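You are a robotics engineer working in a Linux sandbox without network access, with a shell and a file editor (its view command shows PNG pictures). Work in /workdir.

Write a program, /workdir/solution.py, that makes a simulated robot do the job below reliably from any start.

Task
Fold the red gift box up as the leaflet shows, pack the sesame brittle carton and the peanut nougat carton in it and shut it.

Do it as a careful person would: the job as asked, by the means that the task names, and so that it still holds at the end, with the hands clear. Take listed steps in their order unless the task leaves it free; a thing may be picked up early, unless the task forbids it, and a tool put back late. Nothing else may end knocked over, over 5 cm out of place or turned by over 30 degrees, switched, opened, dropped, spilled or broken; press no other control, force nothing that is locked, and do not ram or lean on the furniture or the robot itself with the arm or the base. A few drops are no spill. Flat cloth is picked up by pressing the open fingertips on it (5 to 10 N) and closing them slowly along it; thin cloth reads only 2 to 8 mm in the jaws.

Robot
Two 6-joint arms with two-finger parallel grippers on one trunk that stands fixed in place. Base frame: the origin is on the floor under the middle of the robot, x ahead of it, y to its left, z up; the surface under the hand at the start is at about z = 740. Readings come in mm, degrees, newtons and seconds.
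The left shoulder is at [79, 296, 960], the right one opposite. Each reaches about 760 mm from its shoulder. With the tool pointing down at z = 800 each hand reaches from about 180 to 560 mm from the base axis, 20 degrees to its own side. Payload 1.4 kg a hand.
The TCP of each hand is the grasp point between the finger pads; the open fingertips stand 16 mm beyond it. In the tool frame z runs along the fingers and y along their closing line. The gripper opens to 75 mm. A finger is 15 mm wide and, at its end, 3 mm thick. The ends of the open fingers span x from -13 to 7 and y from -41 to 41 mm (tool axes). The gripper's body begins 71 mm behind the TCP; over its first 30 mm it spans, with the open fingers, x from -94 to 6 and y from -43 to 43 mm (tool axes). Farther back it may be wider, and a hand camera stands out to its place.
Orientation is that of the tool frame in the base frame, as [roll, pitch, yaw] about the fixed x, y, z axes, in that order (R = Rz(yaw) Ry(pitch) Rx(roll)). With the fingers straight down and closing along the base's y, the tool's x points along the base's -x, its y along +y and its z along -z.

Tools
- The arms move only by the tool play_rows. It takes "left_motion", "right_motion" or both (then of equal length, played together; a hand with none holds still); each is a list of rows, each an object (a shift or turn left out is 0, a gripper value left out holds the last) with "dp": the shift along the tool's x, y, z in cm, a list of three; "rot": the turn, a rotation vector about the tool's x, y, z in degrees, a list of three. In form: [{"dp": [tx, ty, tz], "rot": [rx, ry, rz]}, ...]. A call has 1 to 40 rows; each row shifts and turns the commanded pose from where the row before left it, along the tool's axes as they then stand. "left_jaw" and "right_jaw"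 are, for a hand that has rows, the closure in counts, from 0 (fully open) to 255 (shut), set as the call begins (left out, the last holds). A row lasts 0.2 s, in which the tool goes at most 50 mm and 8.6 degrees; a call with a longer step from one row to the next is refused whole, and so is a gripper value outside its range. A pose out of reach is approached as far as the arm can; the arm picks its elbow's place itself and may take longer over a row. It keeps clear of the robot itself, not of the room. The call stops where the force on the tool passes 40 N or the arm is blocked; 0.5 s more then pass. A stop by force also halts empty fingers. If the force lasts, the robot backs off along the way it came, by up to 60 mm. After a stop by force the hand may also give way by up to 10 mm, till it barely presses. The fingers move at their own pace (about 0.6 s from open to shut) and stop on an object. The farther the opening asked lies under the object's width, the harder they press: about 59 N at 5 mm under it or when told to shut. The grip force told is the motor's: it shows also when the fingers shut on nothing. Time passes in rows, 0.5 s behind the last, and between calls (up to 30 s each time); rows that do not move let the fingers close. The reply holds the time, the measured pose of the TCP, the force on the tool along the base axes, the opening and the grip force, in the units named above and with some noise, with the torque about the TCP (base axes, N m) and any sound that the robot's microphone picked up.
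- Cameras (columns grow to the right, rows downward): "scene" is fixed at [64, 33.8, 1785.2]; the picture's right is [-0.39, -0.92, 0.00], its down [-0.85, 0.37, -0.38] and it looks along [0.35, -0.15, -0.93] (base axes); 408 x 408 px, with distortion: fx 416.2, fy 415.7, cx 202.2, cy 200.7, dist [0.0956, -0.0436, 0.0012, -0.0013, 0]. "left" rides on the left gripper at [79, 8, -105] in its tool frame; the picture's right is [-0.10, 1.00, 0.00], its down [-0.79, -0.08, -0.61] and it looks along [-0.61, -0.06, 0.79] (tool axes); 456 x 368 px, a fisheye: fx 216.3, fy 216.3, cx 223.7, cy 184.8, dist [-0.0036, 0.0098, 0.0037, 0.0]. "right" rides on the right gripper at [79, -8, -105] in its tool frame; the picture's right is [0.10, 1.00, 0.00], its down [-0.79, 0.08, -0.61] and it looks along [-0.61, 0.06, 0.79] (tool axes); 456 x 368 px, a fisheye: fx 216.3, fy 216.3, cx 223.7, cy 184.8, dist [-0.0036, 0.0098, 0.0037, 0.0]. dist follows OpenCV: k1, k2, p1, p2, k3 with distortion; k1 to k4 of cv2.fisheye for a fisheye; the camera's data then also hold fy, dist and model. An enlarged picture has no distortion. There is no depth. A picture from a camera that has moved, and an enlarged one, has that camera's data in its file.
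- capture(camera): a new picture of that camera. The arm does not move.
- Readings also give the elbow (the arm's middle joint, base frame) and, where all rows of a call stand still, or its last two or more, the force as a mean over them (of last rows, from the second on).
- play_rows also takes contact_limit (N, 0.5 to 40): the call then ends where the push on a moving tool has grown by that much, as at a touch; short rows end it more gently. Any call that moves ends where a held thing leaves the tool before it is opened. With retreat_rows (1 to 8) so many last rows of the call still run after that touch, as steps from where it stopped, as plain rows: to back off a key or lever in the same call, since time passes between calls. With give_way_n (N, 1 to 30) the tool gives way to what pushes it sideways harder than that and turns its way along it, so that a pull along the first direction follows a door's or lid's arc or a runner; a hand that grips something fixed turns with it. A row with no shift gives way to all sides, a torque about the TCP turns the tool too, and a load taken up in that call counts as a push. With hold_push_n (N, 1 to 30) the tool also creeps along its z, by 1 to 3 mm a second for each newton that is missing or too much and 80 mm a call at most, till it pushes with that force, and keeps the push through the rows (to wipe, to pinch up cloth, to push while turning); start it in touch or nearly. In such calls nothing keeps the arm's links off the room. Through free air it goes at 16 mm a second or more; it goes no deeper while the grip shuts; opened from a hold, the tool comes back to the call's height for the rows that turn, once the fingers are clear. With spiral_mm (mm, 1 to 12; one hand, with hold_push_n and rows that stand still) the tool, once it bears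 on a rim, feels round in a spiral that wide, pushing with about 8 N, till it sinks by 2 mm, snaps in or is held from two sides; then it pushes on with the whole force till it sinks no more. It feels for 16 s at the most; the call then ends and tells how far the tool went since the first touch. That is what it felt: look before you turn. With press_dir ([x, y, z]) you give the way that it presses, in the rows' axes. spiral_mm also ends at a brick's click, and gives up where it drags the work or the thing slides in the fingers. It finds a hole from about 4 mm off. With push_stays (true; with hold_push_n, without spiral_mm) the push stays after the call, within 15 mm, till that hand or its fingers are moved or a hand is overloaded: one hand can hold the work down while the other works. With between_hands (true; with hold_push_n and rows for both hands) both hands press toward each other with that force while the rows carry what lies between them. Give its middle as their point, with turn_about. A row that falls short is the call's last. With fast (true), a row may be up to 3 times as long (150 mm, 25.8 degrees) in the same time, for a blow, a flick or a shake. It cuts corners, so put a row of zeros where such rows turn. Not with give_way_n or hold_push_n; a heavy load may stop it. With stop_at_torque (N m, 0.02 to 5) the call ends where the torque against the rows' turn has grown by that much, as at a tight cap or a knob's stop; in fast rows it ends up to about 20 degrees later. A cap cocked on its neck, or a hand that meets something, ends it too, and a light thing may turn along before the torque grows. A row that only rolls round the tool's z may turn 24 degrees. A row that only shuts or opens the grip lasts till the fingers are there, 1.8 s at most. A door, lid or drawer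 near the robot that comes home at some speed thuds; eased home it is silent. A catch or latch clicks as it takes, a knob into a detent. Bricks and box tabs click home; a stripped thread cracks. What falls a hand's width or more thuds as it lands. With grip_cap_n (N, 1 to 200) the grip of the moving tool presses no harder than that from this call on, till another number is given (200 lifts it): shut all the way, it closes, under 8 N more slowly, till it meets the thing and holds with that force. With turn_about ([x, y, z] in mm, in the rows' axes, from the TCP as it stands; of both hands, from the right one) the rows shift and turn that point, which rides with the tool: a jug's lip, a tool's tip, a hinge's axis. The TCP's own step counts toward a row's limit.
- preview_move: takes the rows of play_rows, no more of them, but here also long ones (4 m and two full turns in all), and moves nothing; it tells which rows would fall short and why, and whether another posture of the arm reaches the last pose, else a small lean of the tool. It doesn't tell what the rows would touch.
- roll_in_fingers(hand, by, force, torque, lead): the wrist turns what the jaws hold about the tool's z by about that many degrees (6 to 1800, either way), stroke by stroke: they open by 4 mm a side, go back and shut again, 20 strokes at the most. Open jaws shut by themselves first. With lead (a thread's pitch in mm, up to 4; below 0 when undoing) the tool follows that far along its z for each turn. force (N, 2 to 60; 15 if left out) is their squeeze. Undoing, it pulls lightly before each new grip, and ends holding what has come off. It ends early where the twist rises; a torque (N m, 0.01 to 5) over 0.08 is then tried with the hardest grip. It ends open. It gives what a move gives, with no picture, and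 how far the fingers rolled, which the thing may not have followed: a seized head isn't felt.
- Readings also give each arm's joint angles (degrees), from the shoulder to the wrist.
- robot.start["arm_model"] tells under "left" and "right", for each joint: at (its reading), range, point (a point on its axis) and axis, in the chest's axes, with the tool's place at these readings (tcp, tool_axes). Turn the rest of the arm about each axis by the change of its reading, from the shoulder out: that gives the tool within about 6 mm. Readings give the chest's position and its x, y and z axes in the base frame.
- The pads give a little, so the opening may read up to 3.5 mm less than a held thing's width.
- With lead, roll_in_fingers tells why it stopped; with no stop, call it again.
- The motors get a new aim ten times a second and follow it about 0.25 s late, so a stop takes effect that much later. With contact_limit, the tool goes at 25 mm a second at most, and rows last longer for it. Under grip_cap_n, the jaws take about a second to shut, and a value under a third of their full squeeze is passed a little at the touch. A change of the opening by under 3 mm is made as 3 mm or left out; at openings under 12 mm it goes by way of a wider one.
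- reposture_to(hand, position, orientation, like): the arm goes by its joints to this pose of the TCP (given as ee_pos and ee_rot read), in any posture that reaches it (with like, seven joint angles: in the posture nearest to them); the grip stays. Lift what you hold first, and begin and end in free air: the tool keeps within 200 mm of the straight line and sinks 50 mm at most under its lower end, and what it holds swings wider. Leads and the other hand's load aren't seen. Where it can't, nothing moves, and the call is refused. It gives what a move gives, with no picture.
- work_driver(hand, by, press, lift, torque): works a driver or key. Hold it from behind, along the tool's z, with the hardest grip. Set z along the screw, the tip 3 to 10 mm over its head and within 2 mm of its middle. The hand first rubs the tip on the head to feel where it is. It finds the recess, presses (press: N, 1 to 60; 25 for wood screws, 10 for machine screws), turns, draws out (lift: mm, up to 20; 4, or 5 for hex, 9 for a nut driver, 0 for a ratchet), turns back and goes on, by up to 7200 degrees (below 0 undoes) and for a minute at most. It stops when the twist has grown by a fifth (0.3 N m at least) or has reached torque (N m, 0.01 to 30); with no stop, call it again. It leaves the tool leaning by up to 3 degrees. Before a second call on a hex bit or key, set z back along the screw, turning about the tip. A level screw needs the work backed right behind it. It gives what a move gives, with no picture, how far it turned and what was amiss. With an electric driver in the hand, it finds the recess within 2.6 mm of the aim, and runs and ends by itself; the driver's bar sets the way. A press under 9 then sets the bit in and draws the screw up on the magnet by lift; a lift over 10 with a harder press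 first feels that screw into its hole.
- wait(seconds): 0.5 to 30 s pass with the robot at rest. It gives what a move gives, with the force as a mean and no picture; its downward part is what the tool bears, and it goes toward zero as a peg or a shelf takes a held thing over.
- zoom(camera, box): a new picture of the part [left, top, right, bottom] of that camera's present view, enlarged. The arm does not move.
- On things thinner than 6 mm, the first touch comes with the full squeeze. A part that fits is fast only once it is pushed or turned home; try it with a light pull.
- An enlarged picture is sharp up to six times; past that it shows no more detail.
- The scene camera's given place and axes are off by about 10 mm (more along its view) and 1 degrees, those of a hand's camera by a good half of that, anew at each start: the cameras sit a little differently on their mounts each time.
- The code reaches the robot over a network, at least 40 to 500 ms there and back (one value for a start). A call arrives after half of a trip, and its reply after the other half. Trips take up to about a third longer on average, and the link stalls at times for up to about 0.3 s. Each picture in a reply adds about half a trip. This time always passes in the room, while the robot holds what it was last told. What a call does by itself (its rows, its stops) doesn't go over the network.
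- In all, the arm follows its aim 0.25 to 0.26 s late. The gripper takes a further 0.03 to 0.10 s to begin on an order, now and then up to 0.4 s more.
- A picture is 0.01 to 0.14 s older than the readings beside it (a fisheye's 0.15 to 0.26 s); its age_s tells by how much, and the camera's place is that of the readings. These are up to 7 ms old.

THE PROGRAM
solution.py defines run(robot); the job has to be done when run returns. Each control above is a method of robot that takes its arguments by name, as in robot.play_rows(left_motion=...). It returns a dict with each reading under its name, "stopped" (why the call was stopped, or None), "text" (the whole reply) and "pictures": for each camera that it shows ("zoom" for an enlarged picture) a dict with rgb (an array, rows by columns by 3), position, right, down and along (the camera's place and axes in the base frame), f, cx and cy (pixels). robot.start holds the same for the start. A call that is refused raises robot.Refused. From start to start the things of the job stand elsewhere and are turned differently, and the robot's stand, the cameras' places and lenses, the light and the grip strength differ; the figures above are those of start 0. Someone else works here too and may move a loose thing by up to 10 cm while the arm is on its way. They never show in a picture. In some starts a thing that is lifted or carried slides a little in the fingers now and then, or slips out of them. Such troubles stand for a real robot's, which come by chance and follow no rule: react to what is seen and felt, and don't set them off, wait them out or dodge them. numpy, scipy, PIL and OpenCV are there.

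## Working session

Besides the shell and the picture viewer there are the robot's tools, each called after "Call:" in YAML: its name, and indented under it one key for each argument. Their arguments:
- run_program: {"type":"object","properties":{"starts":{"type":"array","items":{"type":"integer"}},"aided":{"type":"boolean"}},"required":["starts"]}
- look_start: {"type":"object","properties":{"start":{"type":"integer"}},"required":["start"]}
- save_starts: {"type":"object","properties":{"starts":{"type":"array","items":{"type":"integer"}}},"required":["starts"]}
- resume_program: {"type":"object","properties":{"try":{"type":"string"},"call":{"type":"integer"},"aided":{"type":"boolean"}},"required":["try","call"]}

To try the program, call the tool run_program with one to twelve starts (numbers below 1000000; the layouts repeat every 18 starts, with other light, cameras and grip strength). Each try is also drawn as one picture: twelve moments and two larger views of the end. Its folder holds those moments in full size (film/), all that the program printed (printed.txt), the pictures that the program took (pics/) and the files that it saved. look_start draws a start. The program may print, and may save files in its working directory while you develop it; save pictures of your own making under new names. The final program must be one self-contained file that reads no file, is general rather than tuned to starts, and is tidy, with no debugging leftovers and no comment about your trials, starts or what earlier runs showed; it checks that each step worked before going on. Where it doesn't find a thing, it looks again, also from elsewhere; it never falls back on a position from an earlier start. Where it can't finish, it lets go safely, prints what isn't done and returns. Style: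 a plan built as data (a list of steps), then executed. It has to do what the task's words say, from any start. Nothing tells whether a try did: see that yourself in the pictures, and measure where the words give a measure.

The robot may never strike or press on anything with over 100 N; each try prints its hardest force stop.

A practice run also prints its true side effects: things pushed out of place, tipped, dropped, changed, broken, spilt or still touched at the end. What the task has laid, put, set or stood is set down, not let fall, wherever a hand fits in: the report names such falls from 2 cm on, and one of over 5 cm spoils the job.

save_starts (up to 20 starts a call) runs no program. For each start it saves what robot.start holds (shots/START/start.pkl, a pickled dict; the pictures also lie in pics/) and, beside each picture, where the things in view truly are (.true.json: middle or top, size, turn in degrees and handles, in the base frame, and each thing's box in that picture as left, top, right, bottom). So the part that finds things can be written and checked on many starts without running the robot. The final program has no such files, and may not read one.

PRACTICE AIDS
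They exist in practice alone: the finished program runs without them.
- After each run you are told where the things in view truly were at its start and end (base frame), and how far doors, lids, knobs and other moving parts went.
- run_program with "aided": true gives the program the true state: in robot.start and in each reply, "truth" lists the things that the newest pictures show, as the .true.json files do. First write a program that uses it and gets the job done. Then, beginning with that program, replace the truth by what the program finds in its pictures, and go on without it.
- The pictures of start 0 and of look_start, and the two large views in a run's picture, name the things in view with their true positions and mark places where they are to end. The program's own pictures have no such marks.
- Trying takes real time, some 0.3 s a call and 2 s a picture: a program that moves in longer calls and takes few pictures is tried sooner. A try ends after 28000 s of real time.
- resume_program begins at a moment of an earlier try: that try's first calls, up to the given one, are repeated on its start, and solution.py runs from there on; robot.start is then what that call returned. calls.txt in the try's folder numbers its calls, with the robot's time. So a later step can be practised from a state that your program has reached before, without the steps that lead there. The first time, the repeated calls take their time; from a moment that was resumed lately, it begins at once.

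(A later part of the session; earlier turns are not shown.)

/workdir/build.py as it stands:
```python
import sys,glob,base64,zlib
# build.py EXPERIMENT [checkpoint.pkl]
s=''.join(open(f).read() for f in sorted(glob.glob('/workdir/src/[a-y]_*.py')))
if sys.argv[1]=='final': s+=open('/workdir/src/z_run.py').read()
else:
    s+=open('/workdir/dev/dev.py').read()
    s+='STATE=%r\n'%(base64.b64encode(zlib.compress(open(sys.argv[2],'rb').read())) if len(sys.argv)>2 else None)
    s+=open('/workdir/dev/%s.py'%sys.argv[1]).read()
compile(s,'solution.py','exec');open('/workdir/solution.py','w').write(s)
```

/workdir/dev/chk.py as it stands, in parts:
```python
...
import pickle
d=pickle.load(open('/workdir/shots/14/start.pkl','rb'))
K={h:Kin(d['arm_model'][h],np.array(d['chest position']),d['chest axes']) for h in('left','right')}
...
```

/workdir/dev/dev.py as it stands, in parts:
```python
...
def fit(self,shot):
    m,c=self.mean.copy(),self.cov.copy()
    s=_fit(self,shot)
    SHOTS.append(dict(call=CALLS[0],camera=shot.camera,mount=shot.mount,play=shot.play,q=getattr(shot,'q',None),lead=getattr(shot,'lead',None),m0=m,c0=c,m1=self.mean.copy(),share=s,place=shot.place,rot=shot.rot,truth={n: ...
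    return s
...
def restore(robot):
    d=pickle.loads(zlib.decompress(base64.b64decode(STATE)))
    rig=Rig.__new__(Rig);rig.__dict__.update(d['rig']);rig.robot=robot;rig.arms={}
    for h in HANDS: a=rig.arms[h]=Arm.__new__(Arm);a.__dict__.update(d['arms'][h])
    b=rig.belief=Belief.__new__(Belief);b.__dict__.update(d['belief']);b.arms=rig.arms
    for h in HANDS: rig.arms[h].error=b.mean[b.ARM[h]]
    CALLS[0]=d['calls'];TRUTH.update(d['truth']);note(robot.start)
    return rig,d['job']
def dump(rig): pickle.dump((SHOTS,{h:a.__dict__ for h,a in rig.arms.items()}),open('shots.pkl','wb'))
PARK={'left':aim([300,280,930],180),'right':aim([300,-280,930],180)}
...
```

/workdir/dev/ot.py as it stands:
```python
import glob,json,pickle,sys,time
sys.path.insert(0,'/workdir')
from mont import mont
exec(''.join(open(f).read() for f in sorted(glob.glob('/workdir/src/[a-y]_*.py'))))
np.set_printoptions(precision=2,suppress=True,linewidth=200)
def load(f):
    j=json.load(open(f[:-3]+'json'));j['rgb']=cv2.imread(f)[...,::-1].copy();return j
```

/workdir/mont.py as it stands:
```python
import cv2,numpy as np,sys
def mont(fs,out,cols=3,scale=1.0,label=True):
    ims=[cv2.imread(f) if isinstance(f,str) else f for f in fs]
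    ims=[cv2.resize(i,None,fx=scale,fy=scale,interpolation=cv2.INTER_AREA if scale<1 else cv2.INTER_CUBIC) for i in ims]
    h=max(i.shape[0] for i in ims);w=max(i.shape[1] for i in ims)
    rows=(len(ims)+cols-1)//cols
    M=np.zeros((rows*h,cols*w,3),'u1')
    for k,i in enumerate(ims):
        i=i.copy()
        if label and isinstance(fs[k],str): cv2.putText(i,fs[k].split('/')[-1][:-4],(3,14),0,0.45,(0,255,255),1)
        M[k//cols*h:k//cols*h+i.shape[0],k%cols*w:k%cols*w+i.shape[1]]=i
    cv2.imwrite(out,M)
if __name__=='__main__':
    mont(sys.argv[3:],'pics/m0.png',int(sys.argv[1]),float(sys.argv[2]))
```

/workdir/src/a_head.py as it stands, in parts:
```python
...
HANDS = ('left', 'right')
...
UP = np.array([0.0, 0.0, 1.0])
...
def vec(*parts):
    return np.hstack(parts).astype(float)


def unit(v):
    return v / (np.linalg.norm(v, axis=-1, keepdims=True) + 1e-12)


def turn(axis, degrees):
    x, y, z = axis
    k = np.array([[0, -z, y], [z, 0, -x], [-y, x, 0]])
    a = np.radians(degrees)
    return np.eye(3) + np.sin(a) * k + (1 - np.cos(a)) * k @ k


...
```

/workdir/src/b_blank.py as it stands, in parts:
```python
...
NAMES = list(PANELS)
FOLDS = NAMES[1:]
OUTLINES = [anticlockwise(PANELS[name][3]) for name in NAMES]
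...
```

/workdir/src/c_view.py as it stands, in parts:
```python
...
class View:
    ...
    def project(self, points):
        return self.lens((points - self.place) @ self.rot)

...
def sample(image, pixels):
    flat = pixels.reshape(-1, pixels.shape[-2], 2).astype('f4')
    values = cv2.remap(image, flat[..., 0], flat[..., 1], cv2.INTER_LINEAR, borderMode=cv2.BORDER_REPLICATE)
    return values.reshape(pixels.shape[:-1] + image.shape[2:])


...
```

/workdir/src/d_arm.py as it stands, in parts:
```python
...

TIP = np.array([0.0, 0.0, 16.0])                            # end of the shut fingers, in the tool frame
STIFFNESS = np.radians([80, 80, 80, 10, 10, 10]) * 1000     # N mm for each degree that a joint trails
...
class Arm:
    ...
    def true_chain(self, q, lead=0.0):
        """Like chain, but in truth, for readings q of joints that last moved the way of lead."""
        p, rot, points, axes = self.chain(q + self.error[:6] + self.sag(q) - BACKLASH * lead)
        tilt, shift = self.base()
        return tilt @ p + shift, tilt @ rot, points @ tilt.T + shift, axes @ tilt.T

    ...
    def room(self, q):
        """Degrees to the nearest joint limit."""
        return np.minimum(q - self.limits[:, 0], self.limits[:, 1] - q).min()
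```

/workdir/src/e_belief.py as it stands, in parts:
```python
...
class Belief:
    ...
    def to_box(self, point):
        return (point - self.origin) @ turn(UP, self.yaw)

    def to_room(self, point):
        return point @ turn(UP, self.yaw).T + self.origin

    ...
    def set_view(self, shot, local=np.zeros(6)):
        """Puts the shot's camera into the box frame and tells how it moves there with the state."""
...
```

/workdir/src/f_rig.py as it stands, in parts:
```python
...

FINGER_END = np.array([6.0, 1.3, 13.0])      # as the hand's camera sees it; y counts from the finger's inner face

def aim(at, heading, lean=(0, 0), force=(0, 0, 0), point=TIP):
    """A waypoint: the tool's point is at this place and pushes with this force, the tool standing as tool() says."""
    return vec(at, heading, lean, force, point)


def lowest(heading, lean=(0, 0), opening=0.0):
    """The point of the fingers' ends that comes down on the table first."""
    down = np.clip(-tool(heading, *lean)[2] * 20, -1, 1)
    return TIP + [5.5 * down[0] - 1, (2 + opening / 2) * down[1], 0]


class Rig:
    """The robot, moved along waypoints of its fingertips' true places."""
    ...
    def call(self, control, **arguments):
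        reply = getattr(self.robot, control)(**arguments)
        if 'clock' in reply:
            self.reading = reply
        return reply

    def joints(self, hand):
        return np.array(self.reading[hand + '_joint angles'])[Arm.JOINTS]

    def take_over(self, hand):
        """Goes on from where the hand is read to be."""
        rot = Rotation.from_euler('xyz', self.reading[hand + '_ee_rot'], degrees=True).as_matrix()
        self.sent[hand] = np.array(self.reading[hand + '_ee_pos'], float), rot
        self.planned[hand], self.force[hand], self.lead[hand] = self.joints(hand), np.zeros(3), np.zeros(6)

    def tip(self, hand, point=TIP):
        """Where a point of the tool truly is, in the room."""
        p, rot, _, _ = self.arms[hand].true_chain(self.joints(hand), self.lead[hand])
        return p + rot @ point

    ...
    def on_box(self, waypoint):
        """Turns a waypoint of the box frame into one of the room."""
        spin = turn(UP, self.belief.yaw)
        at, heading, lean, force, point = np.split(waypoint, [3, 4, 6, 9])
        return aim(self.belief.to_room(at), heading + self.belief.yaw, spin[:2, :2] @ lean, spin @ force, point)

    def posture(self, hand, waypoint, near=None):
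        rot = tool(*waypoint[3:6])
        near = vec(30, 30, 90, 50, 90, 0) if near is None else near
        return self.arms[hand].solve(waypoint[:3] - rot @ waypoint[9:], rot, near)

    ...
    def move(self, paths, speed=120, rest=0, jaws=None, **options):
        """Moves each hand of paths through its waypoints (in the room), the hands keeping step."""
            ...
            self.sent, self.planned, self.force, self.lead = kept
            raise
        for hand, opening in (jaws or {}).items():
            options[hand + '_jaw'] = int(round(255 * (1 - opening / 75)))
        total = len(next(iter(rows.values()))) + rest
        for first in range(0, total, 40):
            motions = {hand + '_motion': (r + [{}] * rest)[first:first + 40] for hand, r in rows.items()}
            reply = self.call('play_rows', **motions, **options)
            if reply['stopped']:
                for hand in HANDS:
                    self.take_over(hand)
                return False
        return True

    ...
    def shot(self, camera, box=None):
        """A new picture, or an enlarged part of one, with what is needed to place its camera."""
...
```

```bash
cd /workdir; head -12 runs/019_start14/printed.txt | cut -c1-330; ls runs/019_start14/pics | grep png | tr '\n' ' '; python3 mont.py 3 1.0 runs/019_start14/film/0[1-6]*.png
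```

```text
 look  right 0.99/198 [363.    0.2 -88.4] ([363.0, -1.0, 741.0], -89.0, 0) |  | 
right [ 98.  108.5   0. ] [115.2  74.    0.7] -> [103.4  52.9  26.8]  ([364.0, -1.0, 741.0], -89.0, 0)
   rest  ([362.0, 0.0, 741.0], -89.0, 0)
 look  right 0.98/230 [362.4  -0.4 -88.7] ([362.0, 0.0, 741.0], -89.0, 0) |  | 
 look  left 1.00/169 [362.3  -0.8 -88.8] ([362.0, 0.0, 741.0], -89.0, 0) |  | 
 look  right 1.00/172 [362.7  -0.3 -88.7] ([362.0, 0.0, 741.0], -89.0, 0) |  | 
right [197.   0.   0.] [193.2  -1.   -1. ] -> [158.   -2.5  50.7] ro=12.3 rt=17.6 ri=34.2 ([362.0, 0.0, 741.0], -89.0, 0)
   rest rt=4.2 ri=14.0 ([360.0, 2.0, 741.0], -89.0, 0)
 look  right 1.00/254 [360.8   0.2 -88.8] ([360.0, 2.0, 741.0], -89.0, 0) | rt=9.7(6.3) ri=9.2(6.9) | rt=4.2 ri=14.0
   >> 53 None ['left hand out of reach, approached as far as the arm can: row 12 (row 12: the arm would meet the other arm; short by 5.0 mm and 2.0 degrees)', 'right hand out of reach, approached as far as the arm can: row 12 (row 12: the arm would meet the other arm; short by 9.0 mm and 5.0 degrees)']
 look  left 1.00/185 [360.    0.1 -88.9] ([360.0, 2.0, 741.0], -89.0, 0) | rt=9.7(6.3) ri=9.2(6.9) | rt=4.2 ri=14.0
   >> 55 stopped in row 6 (left hand): the arm was blocked (hand on the other arm); the commanded pose is now the measured one ['stopped in row 6 (left hand): the arm was blocked (hand on the other arm); the commanded pose is now the measured one']
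041_right.png 044_right.png 051_right.png 053_scene.png 054_right.png 055_left.png 058_right.png 065_right.png 067_scene.png 068_right.png 070_left.png 077_left.png 078_scene.png 079_left.png 081_left.png 087_left.png 088_scene.png 089_left.png 
```

View /workdir/pics/m0.png

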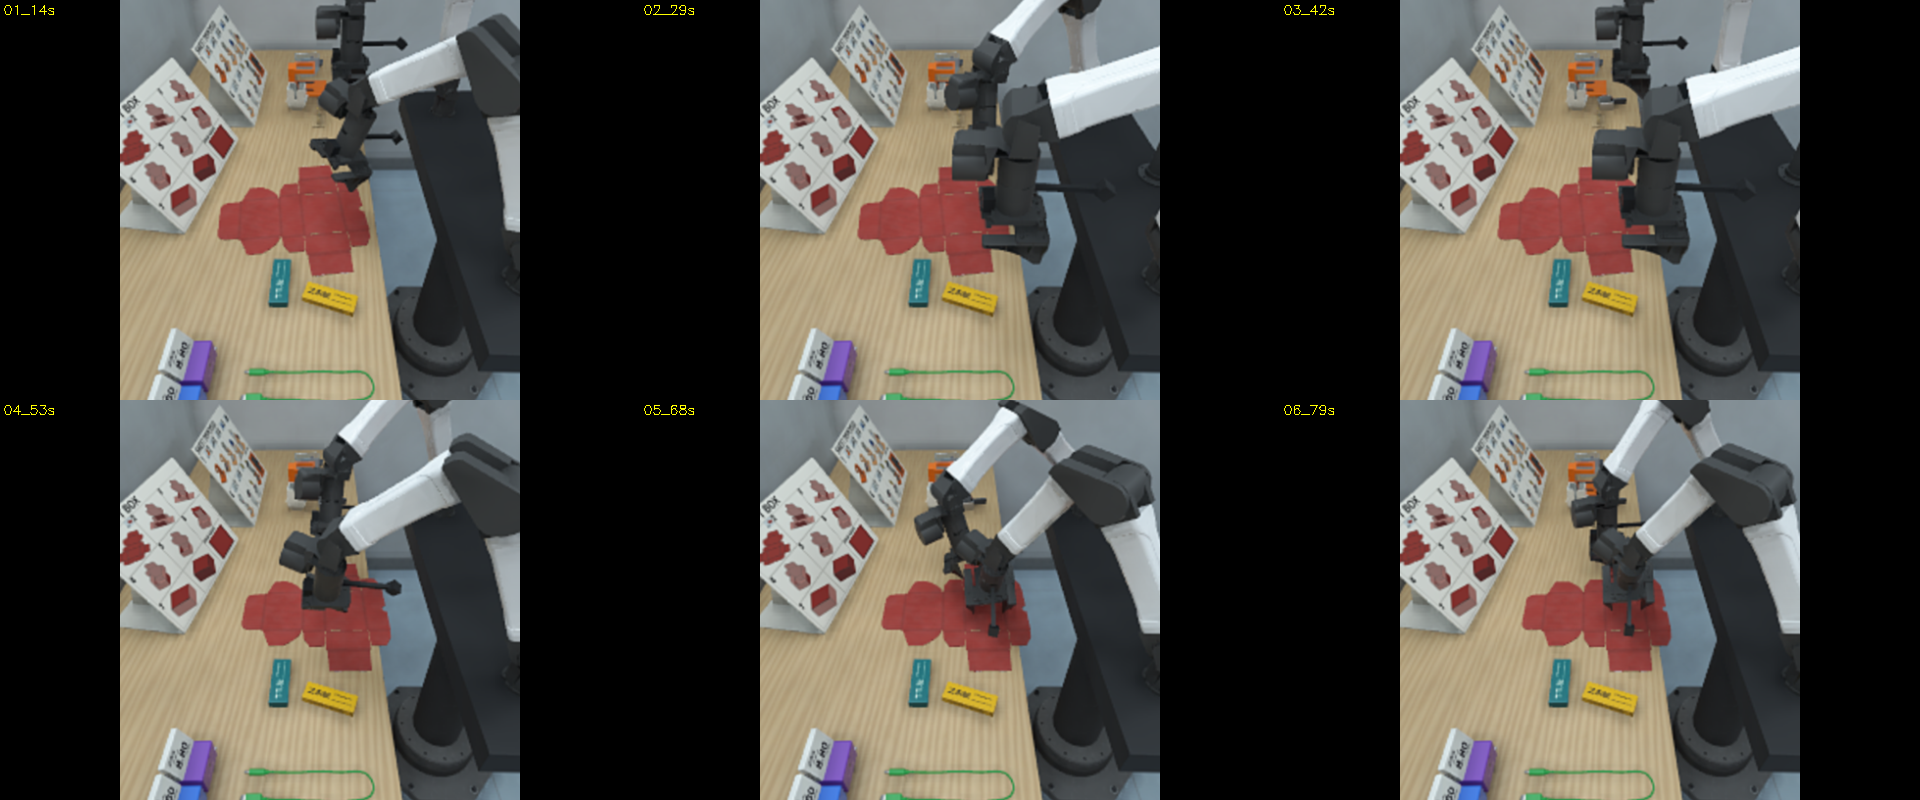

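```bash
cd /workdir; cat > dev/f6.py <<'E'
def run(robot):
    g,_=restore(robot);b=g.belief;out=[]
    g.move({h:[PARK[h]] for h in HANDS})
    g.move({'left':[aim([200,450,900],180)]})
    for k in range(2): b.fit(g.shot('scene'))
    for hd,op in((180,0),(90,75),(90,0)):
        g.move({'right':[aim([380,-60,830],hd,(0,-44))]},jaws={'right':op},rest=4)
        s=g.shot('scene');b.set_view(s);p,R,P,Z=g.arms['right'].true_chain(g.joints('right'))
        c=s.project(b.to_box(p+R@vec(-10,0,-110)));z=g.shot('scene',vec(c-85,c+85));b.set_view(z)
        out.append((z.rgb,z.focal,z.centre,b.to_room(z.place),turn(UP,b.yaw)@z.rot,p,R,P,Z))
    pickle.dump(out,open('side.pkl','wb'))
E
python3 build.py f6 runs/018_start14/ck_placed.pkl
```

```text
(no output)
```

Call:
resume_program:
  try: "018_start14"
  call: 33

```text
start 14: the program ran to its end; ended at 71 s after 13 calls; force stops 0; side effects: none; picture: runs/020_start14/film.png
truly, at the start (base frame, mm): red gift box middle [423.0, 9.0, 741.0], turned -83.0 degrees; sesame brittle carton middle [407.0, 272.0, 749.0], turned 161.0 degrees; red gift box inside top [427.0, 9.0, 742.0], turned -83.0 degrees; peanut nougat carton middle [515.0, 231.0, 749.0], turned -90.0 degrees; price ticket middle [436.0, -440.0, 768.0], turned -90.0 degrees; ticket rest middle [435.0, -440.0, 749.0], turned -90.0 degrees; catch cup middle [385.0, -549.0, 757.0], turned -82.0 degrees; wheel housing middle [515.0, -540.0, 783.0], turned -96.0 degrees; red gift box left inner wall middle [403.0, 177.0, 741.0], turned to 0.0 degrees (shut 90.0, open 0.0); red gift box left wall top middle [406.0, 147.0, 741.0], turned to 0.0 degrees (shut 90.0, open 0.0); red gift box left front ear middle [331.0, 98.0,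 741.0], turned to -0.0 degrees (shut 90.0, open 0.0); red gift box left outer wall middle [410.0, 116.0, 741.0], turned to -0.0 degrees (shut 90.0, open 0.0); green lead middle [422.0, 440.0, 742.0]; dispenser stand middle [483.0, -680.0, 790.0], turned -90.0 degrees; red gift box left back ear middle [491.0, 117.0, 741.0], turned to 0.0 degrees (shut 90.0, open 0.0); red gift box front wall middle [342.0, -1.0, 741.0], turned to 0.0 degrees (shut 90.0, open 0.0)
truly, at the end (base frame, mm): red gift box middle [363.0, -1.0, 741.0], turned -89.0 degrees; sesame brittle carton middle [407.0, 272.0, 749.0], turned 161.0 degrees; red gift box inside top [367.0, -1.0, 742.0], turned -89.0 degrees; peanut nougat carton middle [515.0, 231.0, 749.0], turned -90.0 degrees; red gift box right outer wall middle [366.0, -109.0, 741.0], turned to -0.0 degrees (shut 90.0, open 0.0); red gift box right wall top middle [367.0, -140.0, 741.0], turned to 0.1 degrees (shut 90.0, open 0.0); red gift box right back ear middle [447.0, -98.0, 741.0], turned to 0.0 degrees (shut 90.0, open 0.0); red gift box back wall middle [446.0, 1.0, 741.0], turned to -0.0 degrees (shut 90.0, open 0.0); red gift box right front ear middle [285.0, -103.0, 741.0], turned to 0.0 degrees (shut 90.0, open 0.0); red gift box right inner wall middle [368.0, -171.0, 741.0], turned to 0.0 degrees (shut 90.0, open 0.0); red gift box front wall middle [281.0, -3.0, 741.0], turned to 0.0 degrees (shut 90.0, open 0.0); red gift box right lid wing middle [531.0, -89.0, 741.0], turned to 0.0 degrees (shut 90.0, open 0.0); red gift box lid middle [527.0, 3.0, 741.0], turned to 0.0 degrees (shut 90.0, open 0.0); red gift box left outer wall middle [361.0, 106.0, 741.0], turned to -0.0 degrees (shut 90.0, open 0.0);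 red gift box left back ear middle [442.0, 100.0, 741.0], turned to 0.0 degrees (shut 90.0, open 0.0); red gift box left front ear middle [280.0, 96.0, 741.0], turned to 0.1 degrees (shut 90.0, open 0.0)
truly, parts that move: red gift box left inner wall turns from 90 (shut) to 0 (open) degrees: 0 at the start, 0 to 0 on the way, -0 at the end; red gift box left wall top turns from 90 (shut) to 0 (open) degrees: 0 at the start, 0 to 0.1 on the way, 0.1 at the end; red gift box left front ear turns from 90 (shut) to 0 (open) degrees: -0 at the start, -0 to 0.1 on the way, 0.1 at the end; red gift box left outer wall turns from 90 (shut) to 0 (open) degrees: -0 at the start, -0 to -0 on the way, -0 at the end; red gift box left back ear turns from 90 (shut) to 0 (open) degrees: 0 at the start, 0 to 0 on the way, 0 at the end; red gift box front wall turns from 90 (shut) to 0 (open) degrees: 0 at the start, 0 to 0 on the way, 0 at the end; red gift box right outer wall turns from 90 (shut) to 0 (open) degrees: -0 at the start, -0 to -0 on the way, -0 at the end; red gift box right wall top turns from 90 (shut) to 0 (open) degrees: 0.1 at the start, 0.1 to 0.1 on the way, 0.1 at the end
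```

```bash
cd /workdir; cat > /tmp/z.py <<'E'
exec(open('/workdir/dev/ot.py').read())
ims=[]
for k,(rgb,f,o,c,Rc,p,R,P,Z) in enumerate(pickle.load(open(sorted(glob.glob('runs/*/side.pkl'))[-1],'rb'))):
    S=2;u,v=np.meshgrid(np.arange(-130,130,1/S),np.arange(-320,40,1/S))
    X=np.stack([u,0*u,v],-1) if k==0 else np.stack([0*u-(20 if k else 0),u,v],-1)
    x=((X@R.T+p)-c)@Rc;uv=x[...,:2]/x[...,2:]*f+o
    im=np.clip(255*(sample(rgb,uv)[...,::-1]/255.)**0.55,0,255).astype('u1').copy()
    for a in range(-120,130,20): cv2.line(im,((a+130)*S,0),((a+130)*S,12),(0,255,255));cv2.putText(im,str(a),((a+130)*S-12,24),0,0.35,(0,0,255))
    for a in range(-300,40,20):
        cv2.putText(im,str(a),(0,(a+320)*S+4),0,0.35,(0,0,255))
        for bb in range(-120,130,20): cv2.circle(im,((bb+130)*S,(a+320)*S),1,(0,255,255),-1)
    print(((P-p)@R)[3:]);ims.append(im)
mont(ims,'pics/m0.png',3)
E
python3 /tmp/z.py
```

```text
[[ -24.6    45.71 -221.13]
 [ -80.29   15.39 -166.33]
 [ -43.98   -0.01 -131.02]]
[[   3.65  -16.39 -220.47]
 [ -31.15   37.29 -166.33]
 [ -43.98   -0.01 -131.02]]
[[   3.65  -16.39 -220.47]
 [ -31.15   37.29 -166.33]
 [ -43.98   -0.01 -131.02]]
```

View /workdir/pics/m0.png

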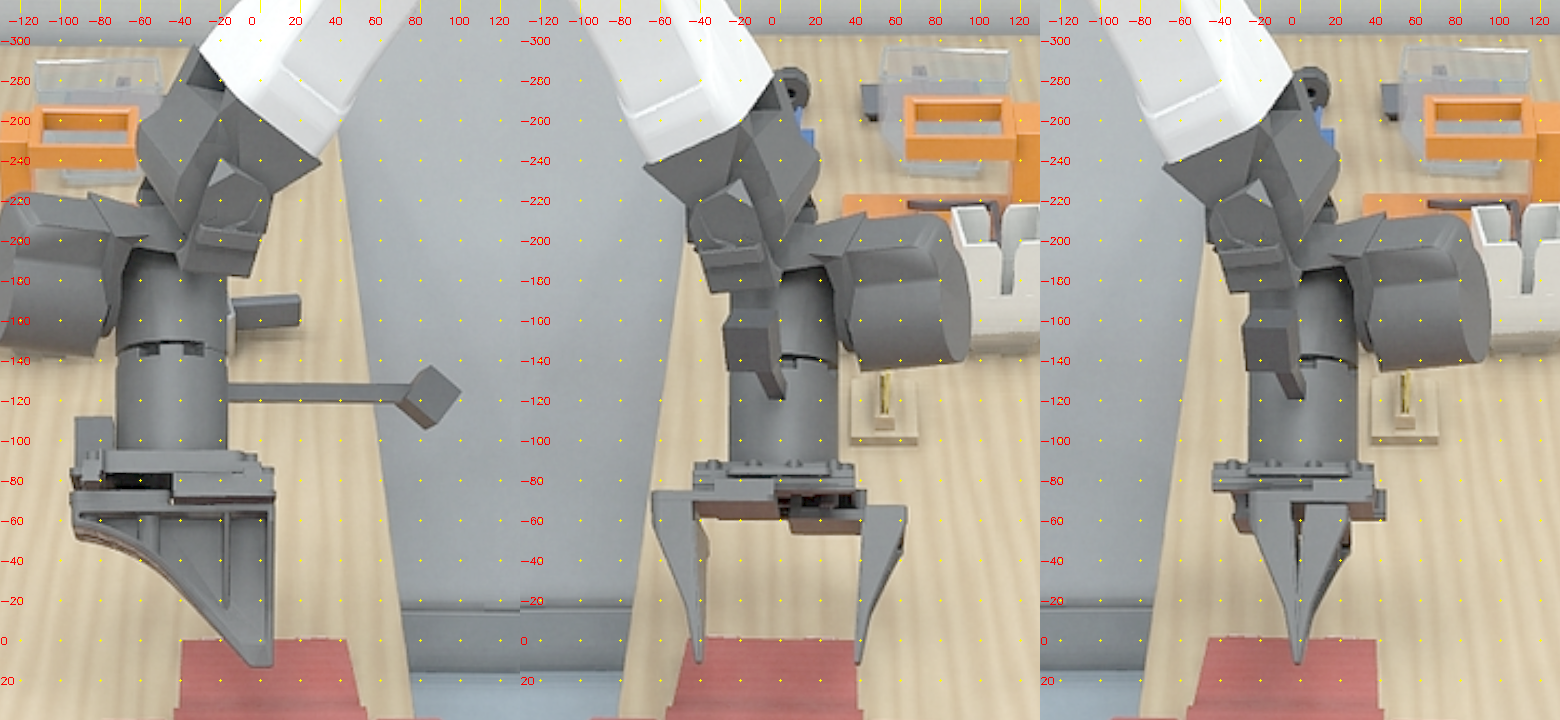

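```bash
cd /workdir; cat > sub.py <<'E'
def sub(f,a,b,n=1):
    f='/workdir/'+f;s=open(f).read();assert s.count(a)>=1,(f,a);assert n!=1 or s.count(a)==1,('many',f,a);open(f,'w').write(s.replace(a,b))
E
python3 - <<'E'
from sub import sub
sub('src/f_rig.py',"FINGER_END = np.array([6.0, 1.3, 13.0])","FINGER_END = np.array([6.0, 2.0, 15.5])")
sub('src/d_arm.py',"TIP = np.array([0.0, 0.0, 16.0])  ","TIP = np.array([1.0, 0.0, 16.0])  ")
sub('src/f_rig.py',"TIP + [5.5 * down[0] - 1,","TIP + [5 * down[0],")
sub('src/f_rig.py',"""            if reply['stopped']:
                for hand in HANDS:
                    self.take_over(hand)
                return False
""","""            if reply['stopped'] or 'out of reach' in reply['text']:
                self.start_afresh(bool(reply['stopped']))
                return False
""")
sub('src/f_rig.py',"""    def tip(self, hand, point=TIP):
""","""    def start_afresh(self, stopped):
        \"\"\"After a call that fell short: makes the robot's aim and ours the same again.\"\"\"
        for hand in HANDS:
            if not stopped:
                try:
                    self.call('reposture_to', hand=hand, position=self.reading[hand + '_ee_pos'],
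                              orientation=self.reading[hand + '_ee_rot'], like=self.reading[hand + '_joint angles'])
                except self.robot.Refused:
                    pass
            self.take_over(hand)

    def tip(self, hand, point=TIP):
""")
E
cat > dev/clear.py <<'E'
from scipy.spatial import cKDTree
def _seg(a,b,gap=7):
    a,b=vec(a),vec(b);return np.linspace(a,b,max(2,int(np.linalg.norm(b-a)/gap)+1))
_PROF=[(6.5,-62),(6.5,16),(-4,16),(-14,2),(-30,-18),(-48,-34),(-65,-43),(-90,-50),(-94,-62)]
_FP=np.vstack([_seg(a,b,5) for a,b in zip(_PROF[:-1],_PROF[1:])]+[_seg((-20,-10),(-20,-60)),_seg((-50,-40),(-50,-60))])
_FT=np.interp(-_FP[:,1],[-16,0,15,35,55,70],[3,5.5,8,15,23,24])
_PLATE=np.vstack([_seg((x,-43,z),(x,43,z),10) for x in(-94,-60,-25,7) for z in(-62,-95)]+[_seg((-94,y,z),(7,y,z),10) for y in(-43,43) for z in(-62,-95)])
def cloud(arm,q,opening,hand):
    p,R,P,Z=arm.true_chain(q);parts={}
    f=np.vstack([np.c_[_FP[:,0],s*(opening/2+t),_FP[:,1]] for s in(-1,1) for t in(0*_FT,_FT)])
    parts['tip']=(f[f[:,2]>-10]@R.T+p,0);parts['finger']=(f[f[:,2]<=-10]@R.T+p,0);parts['plate']=(_PLATE@R.T+p,0)
    parts['body']=(_seg((-44,0,-110),(-44,0,-190),12)@R.T+p,29);parts['stalk']=(_seg((-10,0,-123),(70,0,-121),8)@R.T+p,5)
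    parts['cam']=(vec(85,8 if hand=='left' else -8,-121)[None]@R.T+p,20)
    c=p+R@vec(-44,0,-166);d=unit(P[4]-c);up=unit(P[3]-c+d*25)
    parts['j5']=(np.array([c+d*50+up*5,c+d*64+up*5]),38);parts['j4']=(P[3][None],42);parts['fore']=(_seg(P[3]+unit(P[2]-P[3])*40,P[2],20),42)
    return parts
def hand_gap(A,B):
    best=(1e9,)
    for n,(P,r) in A.items():
        for m,(Q,s) in B.items():
            d=np.sqrt(((P[:,None]-Q[None])**2).sum(-1).min())-r-s
            if d<best[0]: best=(d,n,m)
    return best
def box_gaps(parts,b,shape=None,lim=12):
    shape=shape or b.shape;out={}
    for n,(P,r) in parts.items():
        X=b.to_box(P)
        if n!='tip' and X[:,2].min()-r<lim: out[n,'table']=X[:,2].min()-r
        for name,O,R,t in zip(NAMES,OUTLINES,shape.rot,shape.shift):
            if abs(R[2,2]-1)<1e-3 and abs(t[2])<1: continue
            x=(X-t)@R;E=np.roll(O,-1,0)-O;N=unit(np.c_[E[:,1],-E[:,0]])
            side=np.maximum(0,(x[:,:2]@N.T-(O*N).sum(1)).max(1));d=np.hypot(side,x[:,2]-.8).min()-r-.8
            if d<lim: out[n,name]=d
    return out
E
cat > dev/plan.py <<'E'
exec(open('/workdir/dev/ot.py').read());exec(open('/workdir/dev/clear.py').read())
np.set_printoptions(precision=0,suppress=True,linewidth=200)
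class Fake: start=pickle.load(open('/workdir/shots/14/start.pkl','rb'))
g=Rig(Fake);b=g.belief
for h in HANDS: g.arms[h].error[:]=0
def setbox(x=365,y=0,yaw=-90,**ang):
    b.mean[b.BOX]=x,y,yaw;b.mean[b.ANGLES]=0
    for k,v in ang.items():
        for n in FOLDS:
            if k==(''.join(w[0] for w in n.split()) if ' ' in n else n): b.mean[b.ANGLES][FOLDS.index(n)]=v
def chk(tag='',left=None,right=None,lo=0,ro=0,lim=10):
    C={};s=tag
    for h,w,o in(('left',left,lo),('right',right,ro)):
        if w is None: continue
        q=g.posture(h,g.on_box(w))
        if q is None: s+=' | %s UNREACH'%h[0];continue
        C[h]=cloud(g.arms[h],q,o,h)
        s+=' | %s room %.0f(J%d) '%(h[0],g.arms[h].room(q),1+np.argmin(np.minimum(q-g.arms[h].limits[:,0],g.arms[h].limits[:,1]-q)))+' '.join('%s/%s=%.0f'%(k[0],k[1].replace(' ','_'),v) for k,v in box_gaps(C[h],b,lim=lim).items())
    if len(C)==2: s+=' | gap %.0f %s-%s'%hand_gap(C['left'],C['right'])
    print(s)
E
cat > /tmp/z.py <<'E'
exec(open('/workdir/dev/plan.py').read())
setbox()
chk('met',aim([-25,-74,40],180,(0,-4)),aim([15,5,40],0,(30,0)),75,75)
chk('ok back',aim([0,-8,2],180,(-30,0)),aim([94,71,2],0,(15,3)),75,75)
chk('ok cal?',aim([87,-143,120],-80,(15,10)),aim([260,-65,190],-90),75,75)
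for cx in (290,365,415):
  setbox(cx);print(cx)
  chk('prise front',aim([-35,-97,2],180,(0,-6)),aim([-5,20,2],0,(35,0)),30,0)
  chk('prise front',aim([-35,-83,39],180,(0,-20)),aim([-5,20,2],0,(35,0)),30,0)
  chk('prise front',aim([-35,-97,2],180,(0,-6)),aim([-25,20,2],-70,(45,0)),30,0)
  chk('prise back',aim([20,-8,2],180,(-30,0)),aim([94,95,2],0,(15,5)),75,30)
  chk('prise back',aim([20,-8,2],180,(-30,0)),aim([94,77,40],0,(20,10)),75,30)
  setbox(cx,back=25);chk('wing25',aim([-30,-30,2],180,(-35,-20)),aim([100,162,20],-90,(45,-10)))
  setbox(cx,back=115);chk('wing115',aim([-30,-30,2],180,(-35,-20)),aim([95,18,100],-90,(45,0)))
  setbox(cx,back=90,front=112);chk('front112',aim([-55,-40,45],180,(-20,-20)),aim([55,5,2],0,(35,-5)))
  setbox(cx,back=90,front=90);chk('hold in',aim([-30,-5,2],180,(-35,-10)),aim([95,-20,12],0,(35,0)))
E
python3 /tmp/z.py
```

```text
met | l room 47(J4)  | r room 64(J5)  | gap -12 j5-body
ok back | l room 65(J3)  | r room 48(J4)  | gap 4 finger-plate
ok cal? | l UNREACH | r room 20(J4) 
290
prise front | l room 55(J3)  | r room 51(J3)  | gap 26 j5-j4
prise front | l room 53(J3)  | r room 51(J3)  | gap 44 j5-fore
prise front | l room 55(J3)  | r room 53(J5)  | gap 20 plate-cam
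prise back | l room 53(J3)  | r room 53(J4)  | gap 11 finger-plate
prise back | l room 53(J3)  | r room 45(J4)  | gap 5 finger-finger
wing25 | l room 22(J3)  | r room 46(J5) tip/right_wing=8 finger/right_wing=-1 | gap 196 finger-cam
wing115 | l room 22(J3) j5/tuck=-4 | r room 45(J5) tip/right_wing=3 finger/right_wing=9 | gap 103 finger-tip
front112 | l room 31(J3) tip/front=0 | r room 34(J3) finger/right_front_ear=9 plate/right_front_ear=8 j5/tuck=-6 | gap 28 finger-plate
hold in | l room 32(J3) plate/front=4 plate/left_front_ear=3 | r room 29(J3)  | gap 53 finger-finger
365
prise front | l room 59(J4)  | r room 60(J5)  | gap 17 j5-j4
prise front | l room 59(J3)  | r room 60(J5)  | gap 26 j5-fore
prise front | l room 59(J4)  | r room 50(J5)  | gap 20 plate-cam
prise back | l room 66(J5)  | r room 40(J4)  | gap 11 finger-plate
prise back | l room 66(J5)  | r room 32(J4)  | gap 5 finger-finger
wing25 | l room 34(J3)  | r room 45(J5) tip/right_wing=8 finger/right_wing=-1 | gap 196 finger-cam
wing115 | l room 34(J3) j5/tuck=-10 | r room 44(J5) tip/right_wing=3 finger/right_wing=9 | gap 103 finger-tip
front112 | l room 41(J3) tip/front=0 | r room 51(J3) finger/right_front_ear=9 plate/right_front_ear=8 j5/lid=7 j5/tuck=-6 | gap 28 finger-plate
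hold in | l room 47(J3) plate/front=4 plate/left_front_ear=3 j5/tuck=9 | r room 47(J3)  | gap 53 finger-finger
415
prise front | l room 55(J4)  | r room 59(J5)  | gap 13 j5-j4
prise front | l room 62(J4)  | r room 59(J5)  | gap 15 j5-fore
prise front | l room 55(J4)  | r room 48(J5)  | gap 20 plate-cam
prise back | l room 65(J5)  | r room 27(J4)  | gap 11 finger-plate
prise back | l room 65(J5)  | r room 20(J4)  | gap 5 finger-finger
wing25 | l room 44(J3)  | r room 45(J5) tip/right_wing=8 finger/right_wing=-1 | gap 196 finger-cam
wing115 | l room 44(J3) j5/tuck=-11 | r room 44(J5) tip/right_wing=3 finger/right_wing=9 | gap 103 finger-tip
front112 | l room 50(J3) tip/front=0 | r room 60(J5) finger/right_front_ear=9 plate/right_front_ear=8 j5/lid=5 j5/tuck=-5 | gap 28 finger-plate
hold in | l room 59(J3) plate/front=4 plate/left_front_ear=3 j5/tuck=6 | r room 55(J6)  | gap 53 finger-finger
```

```bash
cd /workdir && ls -la . src dev runs | head -120 && wc -l src/* dev/*.py
```

```text
.:
total 124
drwxr-xr-x  8 agent agent  4096 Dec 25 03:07 .
drwxr-xr-x 22 root  root   4096 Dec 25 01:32 ..
-rw-r--r--  1 agent agent   501 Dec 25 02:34 build.py
drwxr-xr-x  2 agent agent  4096 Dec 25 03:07 dev
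-rw-r--r--  1 agent agent   753 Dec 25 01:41 mont.py
drwxr-xr-x  2 agent agent  4096 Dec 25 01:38 pics
-rw-r--r--  1 agent agent   703 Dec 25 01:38 rect.py
drwxr-xr-x 23 agent agent  4096 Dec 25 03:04 runs
drwxr-xr-x 20 agent agent  4096 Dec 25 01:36 shots
-rw-r--r--  1 agent agent   326 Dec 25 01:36 show_truth.py
-rw-r--r--  1 agent agent 71143 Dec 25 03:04 solution.py
drwxr-xr-x  2 agent agent  4096 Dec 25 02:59 src
drwxr-xr-x  3 agent agent  4096 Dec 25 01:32 start0
-rw-r--r--  1 agent agent   160 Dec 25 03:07 sub.py

dev:
total 144
drwxr-xr-x 2 agent agent  4096 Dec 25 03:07 .
drwxr-xr-x 8 agent agent  4096 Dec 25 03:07 ..
-rw-r--r-- 1 agent agent  1598 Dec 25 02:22 armfit.py
-rw-r--r-- 1 agent agent  2015 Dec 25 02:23 armfit2.py
-rw-r--r-- 1 agent agent  1959 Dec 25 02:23 armfit3.py
-rw-r--r-- 1 agent agent  2292 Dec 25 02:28 armfit4.py
-rw-r--r-- 1 agent agent   485 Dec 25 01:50 chk.py
-rw-r--r-- 1 agent agent  2045 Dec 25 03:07 clear.py
-rw-r--r-- 1 agent agent  6237 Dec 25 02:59 dev.py
-rw-r--r-- 1 agent agent  1119 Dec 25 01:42 e1.py
-rw-r--r-- 1 agent agent  1249 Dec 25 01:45 e2.py
-rw-r--r-- 1 agent agent  1056 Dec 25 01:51 e3.py
-rw-r--r-- 1 agent agent  1201 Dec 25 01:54 e4.py
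-rw-r--r-- 1 agent agent  1035 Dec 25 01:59 e5.py
-rw-r--r-- 1 agent agent  1439 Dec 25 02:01 e6.py
-rw-r--r-- 1 agent agent  1720 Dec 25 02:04 e7.py
-rw-r--r-- 1 agent agent  1035 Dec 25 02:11 e8.py
-rw-r--r-- 1 agent agent  1400 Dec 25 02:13 e9.py
-rw-r--r-- 1 agent agent  1041 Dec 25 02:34 f1.py
-rw-r--r-- 1 agent agent  1593 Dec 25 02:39 f2.py
-rw-r--r-- 1 agent agent  1265 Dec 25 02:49 f3.py
-rw-r--r-- 1 agent agent  1065 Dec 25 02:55 f4.py
-rw-r--r-- 1 agent agent   798 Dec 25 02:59 f5.py
-rw-r--r-- 1 agent agent   643 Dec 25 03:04 f6.py
-rw-r--r-- 1 agent agent  1474 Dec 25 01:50 kin.py
-rw-r--r-- 1 agent agent  3713 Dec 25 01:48 lib0.py
-rw-r--r-- 1 agent agent  4682 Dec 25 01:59 lib1.py
-rw-r--r-- 1 agent agent   329 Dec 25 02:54 ot.py
-rw-r--r-- 1 agent agent  1116 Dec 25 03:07 plan.py
-rw-r--r-- 1 agent agent    38 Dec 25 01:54 runs.sh
-rw-r--r-- 1 agent agent 11088 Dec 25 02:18 vis.py
-rw-r--r-- 1 agent agent   742 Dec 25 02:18 vt.py

runs:
total 92
drwxr-xr-x 23 agent agent 4096 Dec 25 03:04 .
drwxr-xr-x  8 agent agent 4096 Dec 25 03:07 ..
drwxr-xr-x  4 agent agent 4096 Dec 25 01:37 002_start0
drwxr-xr-x  4 agent agent 4096 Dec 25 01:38 003_start0
drwxr-xr-x  4 agent agent 4096 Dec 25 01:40 004_start14
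drwxr-xr-x  4 agent agent 4096 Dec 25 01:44 005_start14
drwxr-xr-x  4 agent agent 4096 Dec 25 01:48 006_start14
drwxr-xr-x  4 agent agent 4096 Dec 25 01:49 007_start14
drwxr-xr-x  4 agent agent 4096 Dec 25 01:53 008_start14
drwxr-xr-x  4 agent agent 4096 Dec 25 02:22 009_start1
drwxr-xr-x  4 agent agent 4096 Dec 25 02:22 009_start14
drwxr-xr-x  4 agent agent 4096 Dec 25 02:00 010_start14
drwxr-xr-x  4 agent agent 4096 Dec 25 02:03 011_start14
drwxr-xr-x  4 agent agent 4096 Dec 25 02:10 012_start14
drwxr-xr-x  4 agent agent 4096 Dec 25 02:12 013_start14
drwxr-xr-x  4 agent agent 4096 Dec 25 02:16 014_start14
drwxr-xr-x  4 agent agent 4096 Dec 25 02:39 015_start1
drwxr-xr-x  4 agent agent 4096 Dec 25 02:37 015_start14
drwxr-xr-x  4 agent agent 4096 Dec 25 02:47 016_start14
drwxr-xr-x  4 agent agent 4096 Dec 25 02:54 017_start14
drwxr-xr-x  4 agent agent 4096 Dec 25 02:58 018_start14
drwxr-xr-x  4 agent agent 4096 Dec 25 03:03 019_start14
drwxr-xr-x  4 agent agent 4096 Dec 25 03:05 020_start14

src:
total 52
drwxr-xr-x 2 agent agent 4096 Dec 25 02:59 .
drwxr-xr-x 8 agent agent 4096 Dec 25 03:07 ..
-rw-r--r-- 1 agent agent 1413 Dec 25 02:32 a_head.py
-rw-r--r-- 1 agent agent 4818 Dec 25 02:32 b_blank.py
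-rw-r--r-- 1 agent agent 6254 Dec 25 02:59 c_view.py
-rw-r--r-- 1 agent agent 3857 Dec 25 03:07 d_arm.py
-rw-r--r-- 1 agent agent 6714 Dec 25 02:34 e_belief.py
-rw-r--r-- 1 agent agent 8793 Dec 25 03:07 f_rig.py
   58 src/a_head.py
  109 src/b_blank.py
  118 src/c_view.py
   75 src/d_arm.py
  138 src/e_belief.py
  168 src/f_rig.py
   27 dev/armfit.py
   35 dev/armfit2.py
   32 dev/armfit3.py
   39 dev/armfit4.py
   10 dev/chk.py
   34 dev/clear.py
   96 dev/dev.py
   22 dev/e1.py
   22 dev/e2.py
   24 dev/e3.py
   25 dev/e4.py
   22 dev/e5.py
   26 dev/e6.py
   31 dev/e7.py
   17 dev/e8.py
   27 dev/e9.py
   17 dev/f1.py
   22 dev/f2.py
   21 dev/f3.py
   17 dev/f4.py
   14 dev/f5.py
   11 dev/f6.py
   31 dev/kin.py
   61 dev/lib0.py
   78 dev/lib1.py
    7 dev/ot.py
   20 dev/plan.py
  184 dev/vis.py
   14 dev/vt.py
 1652 total
```

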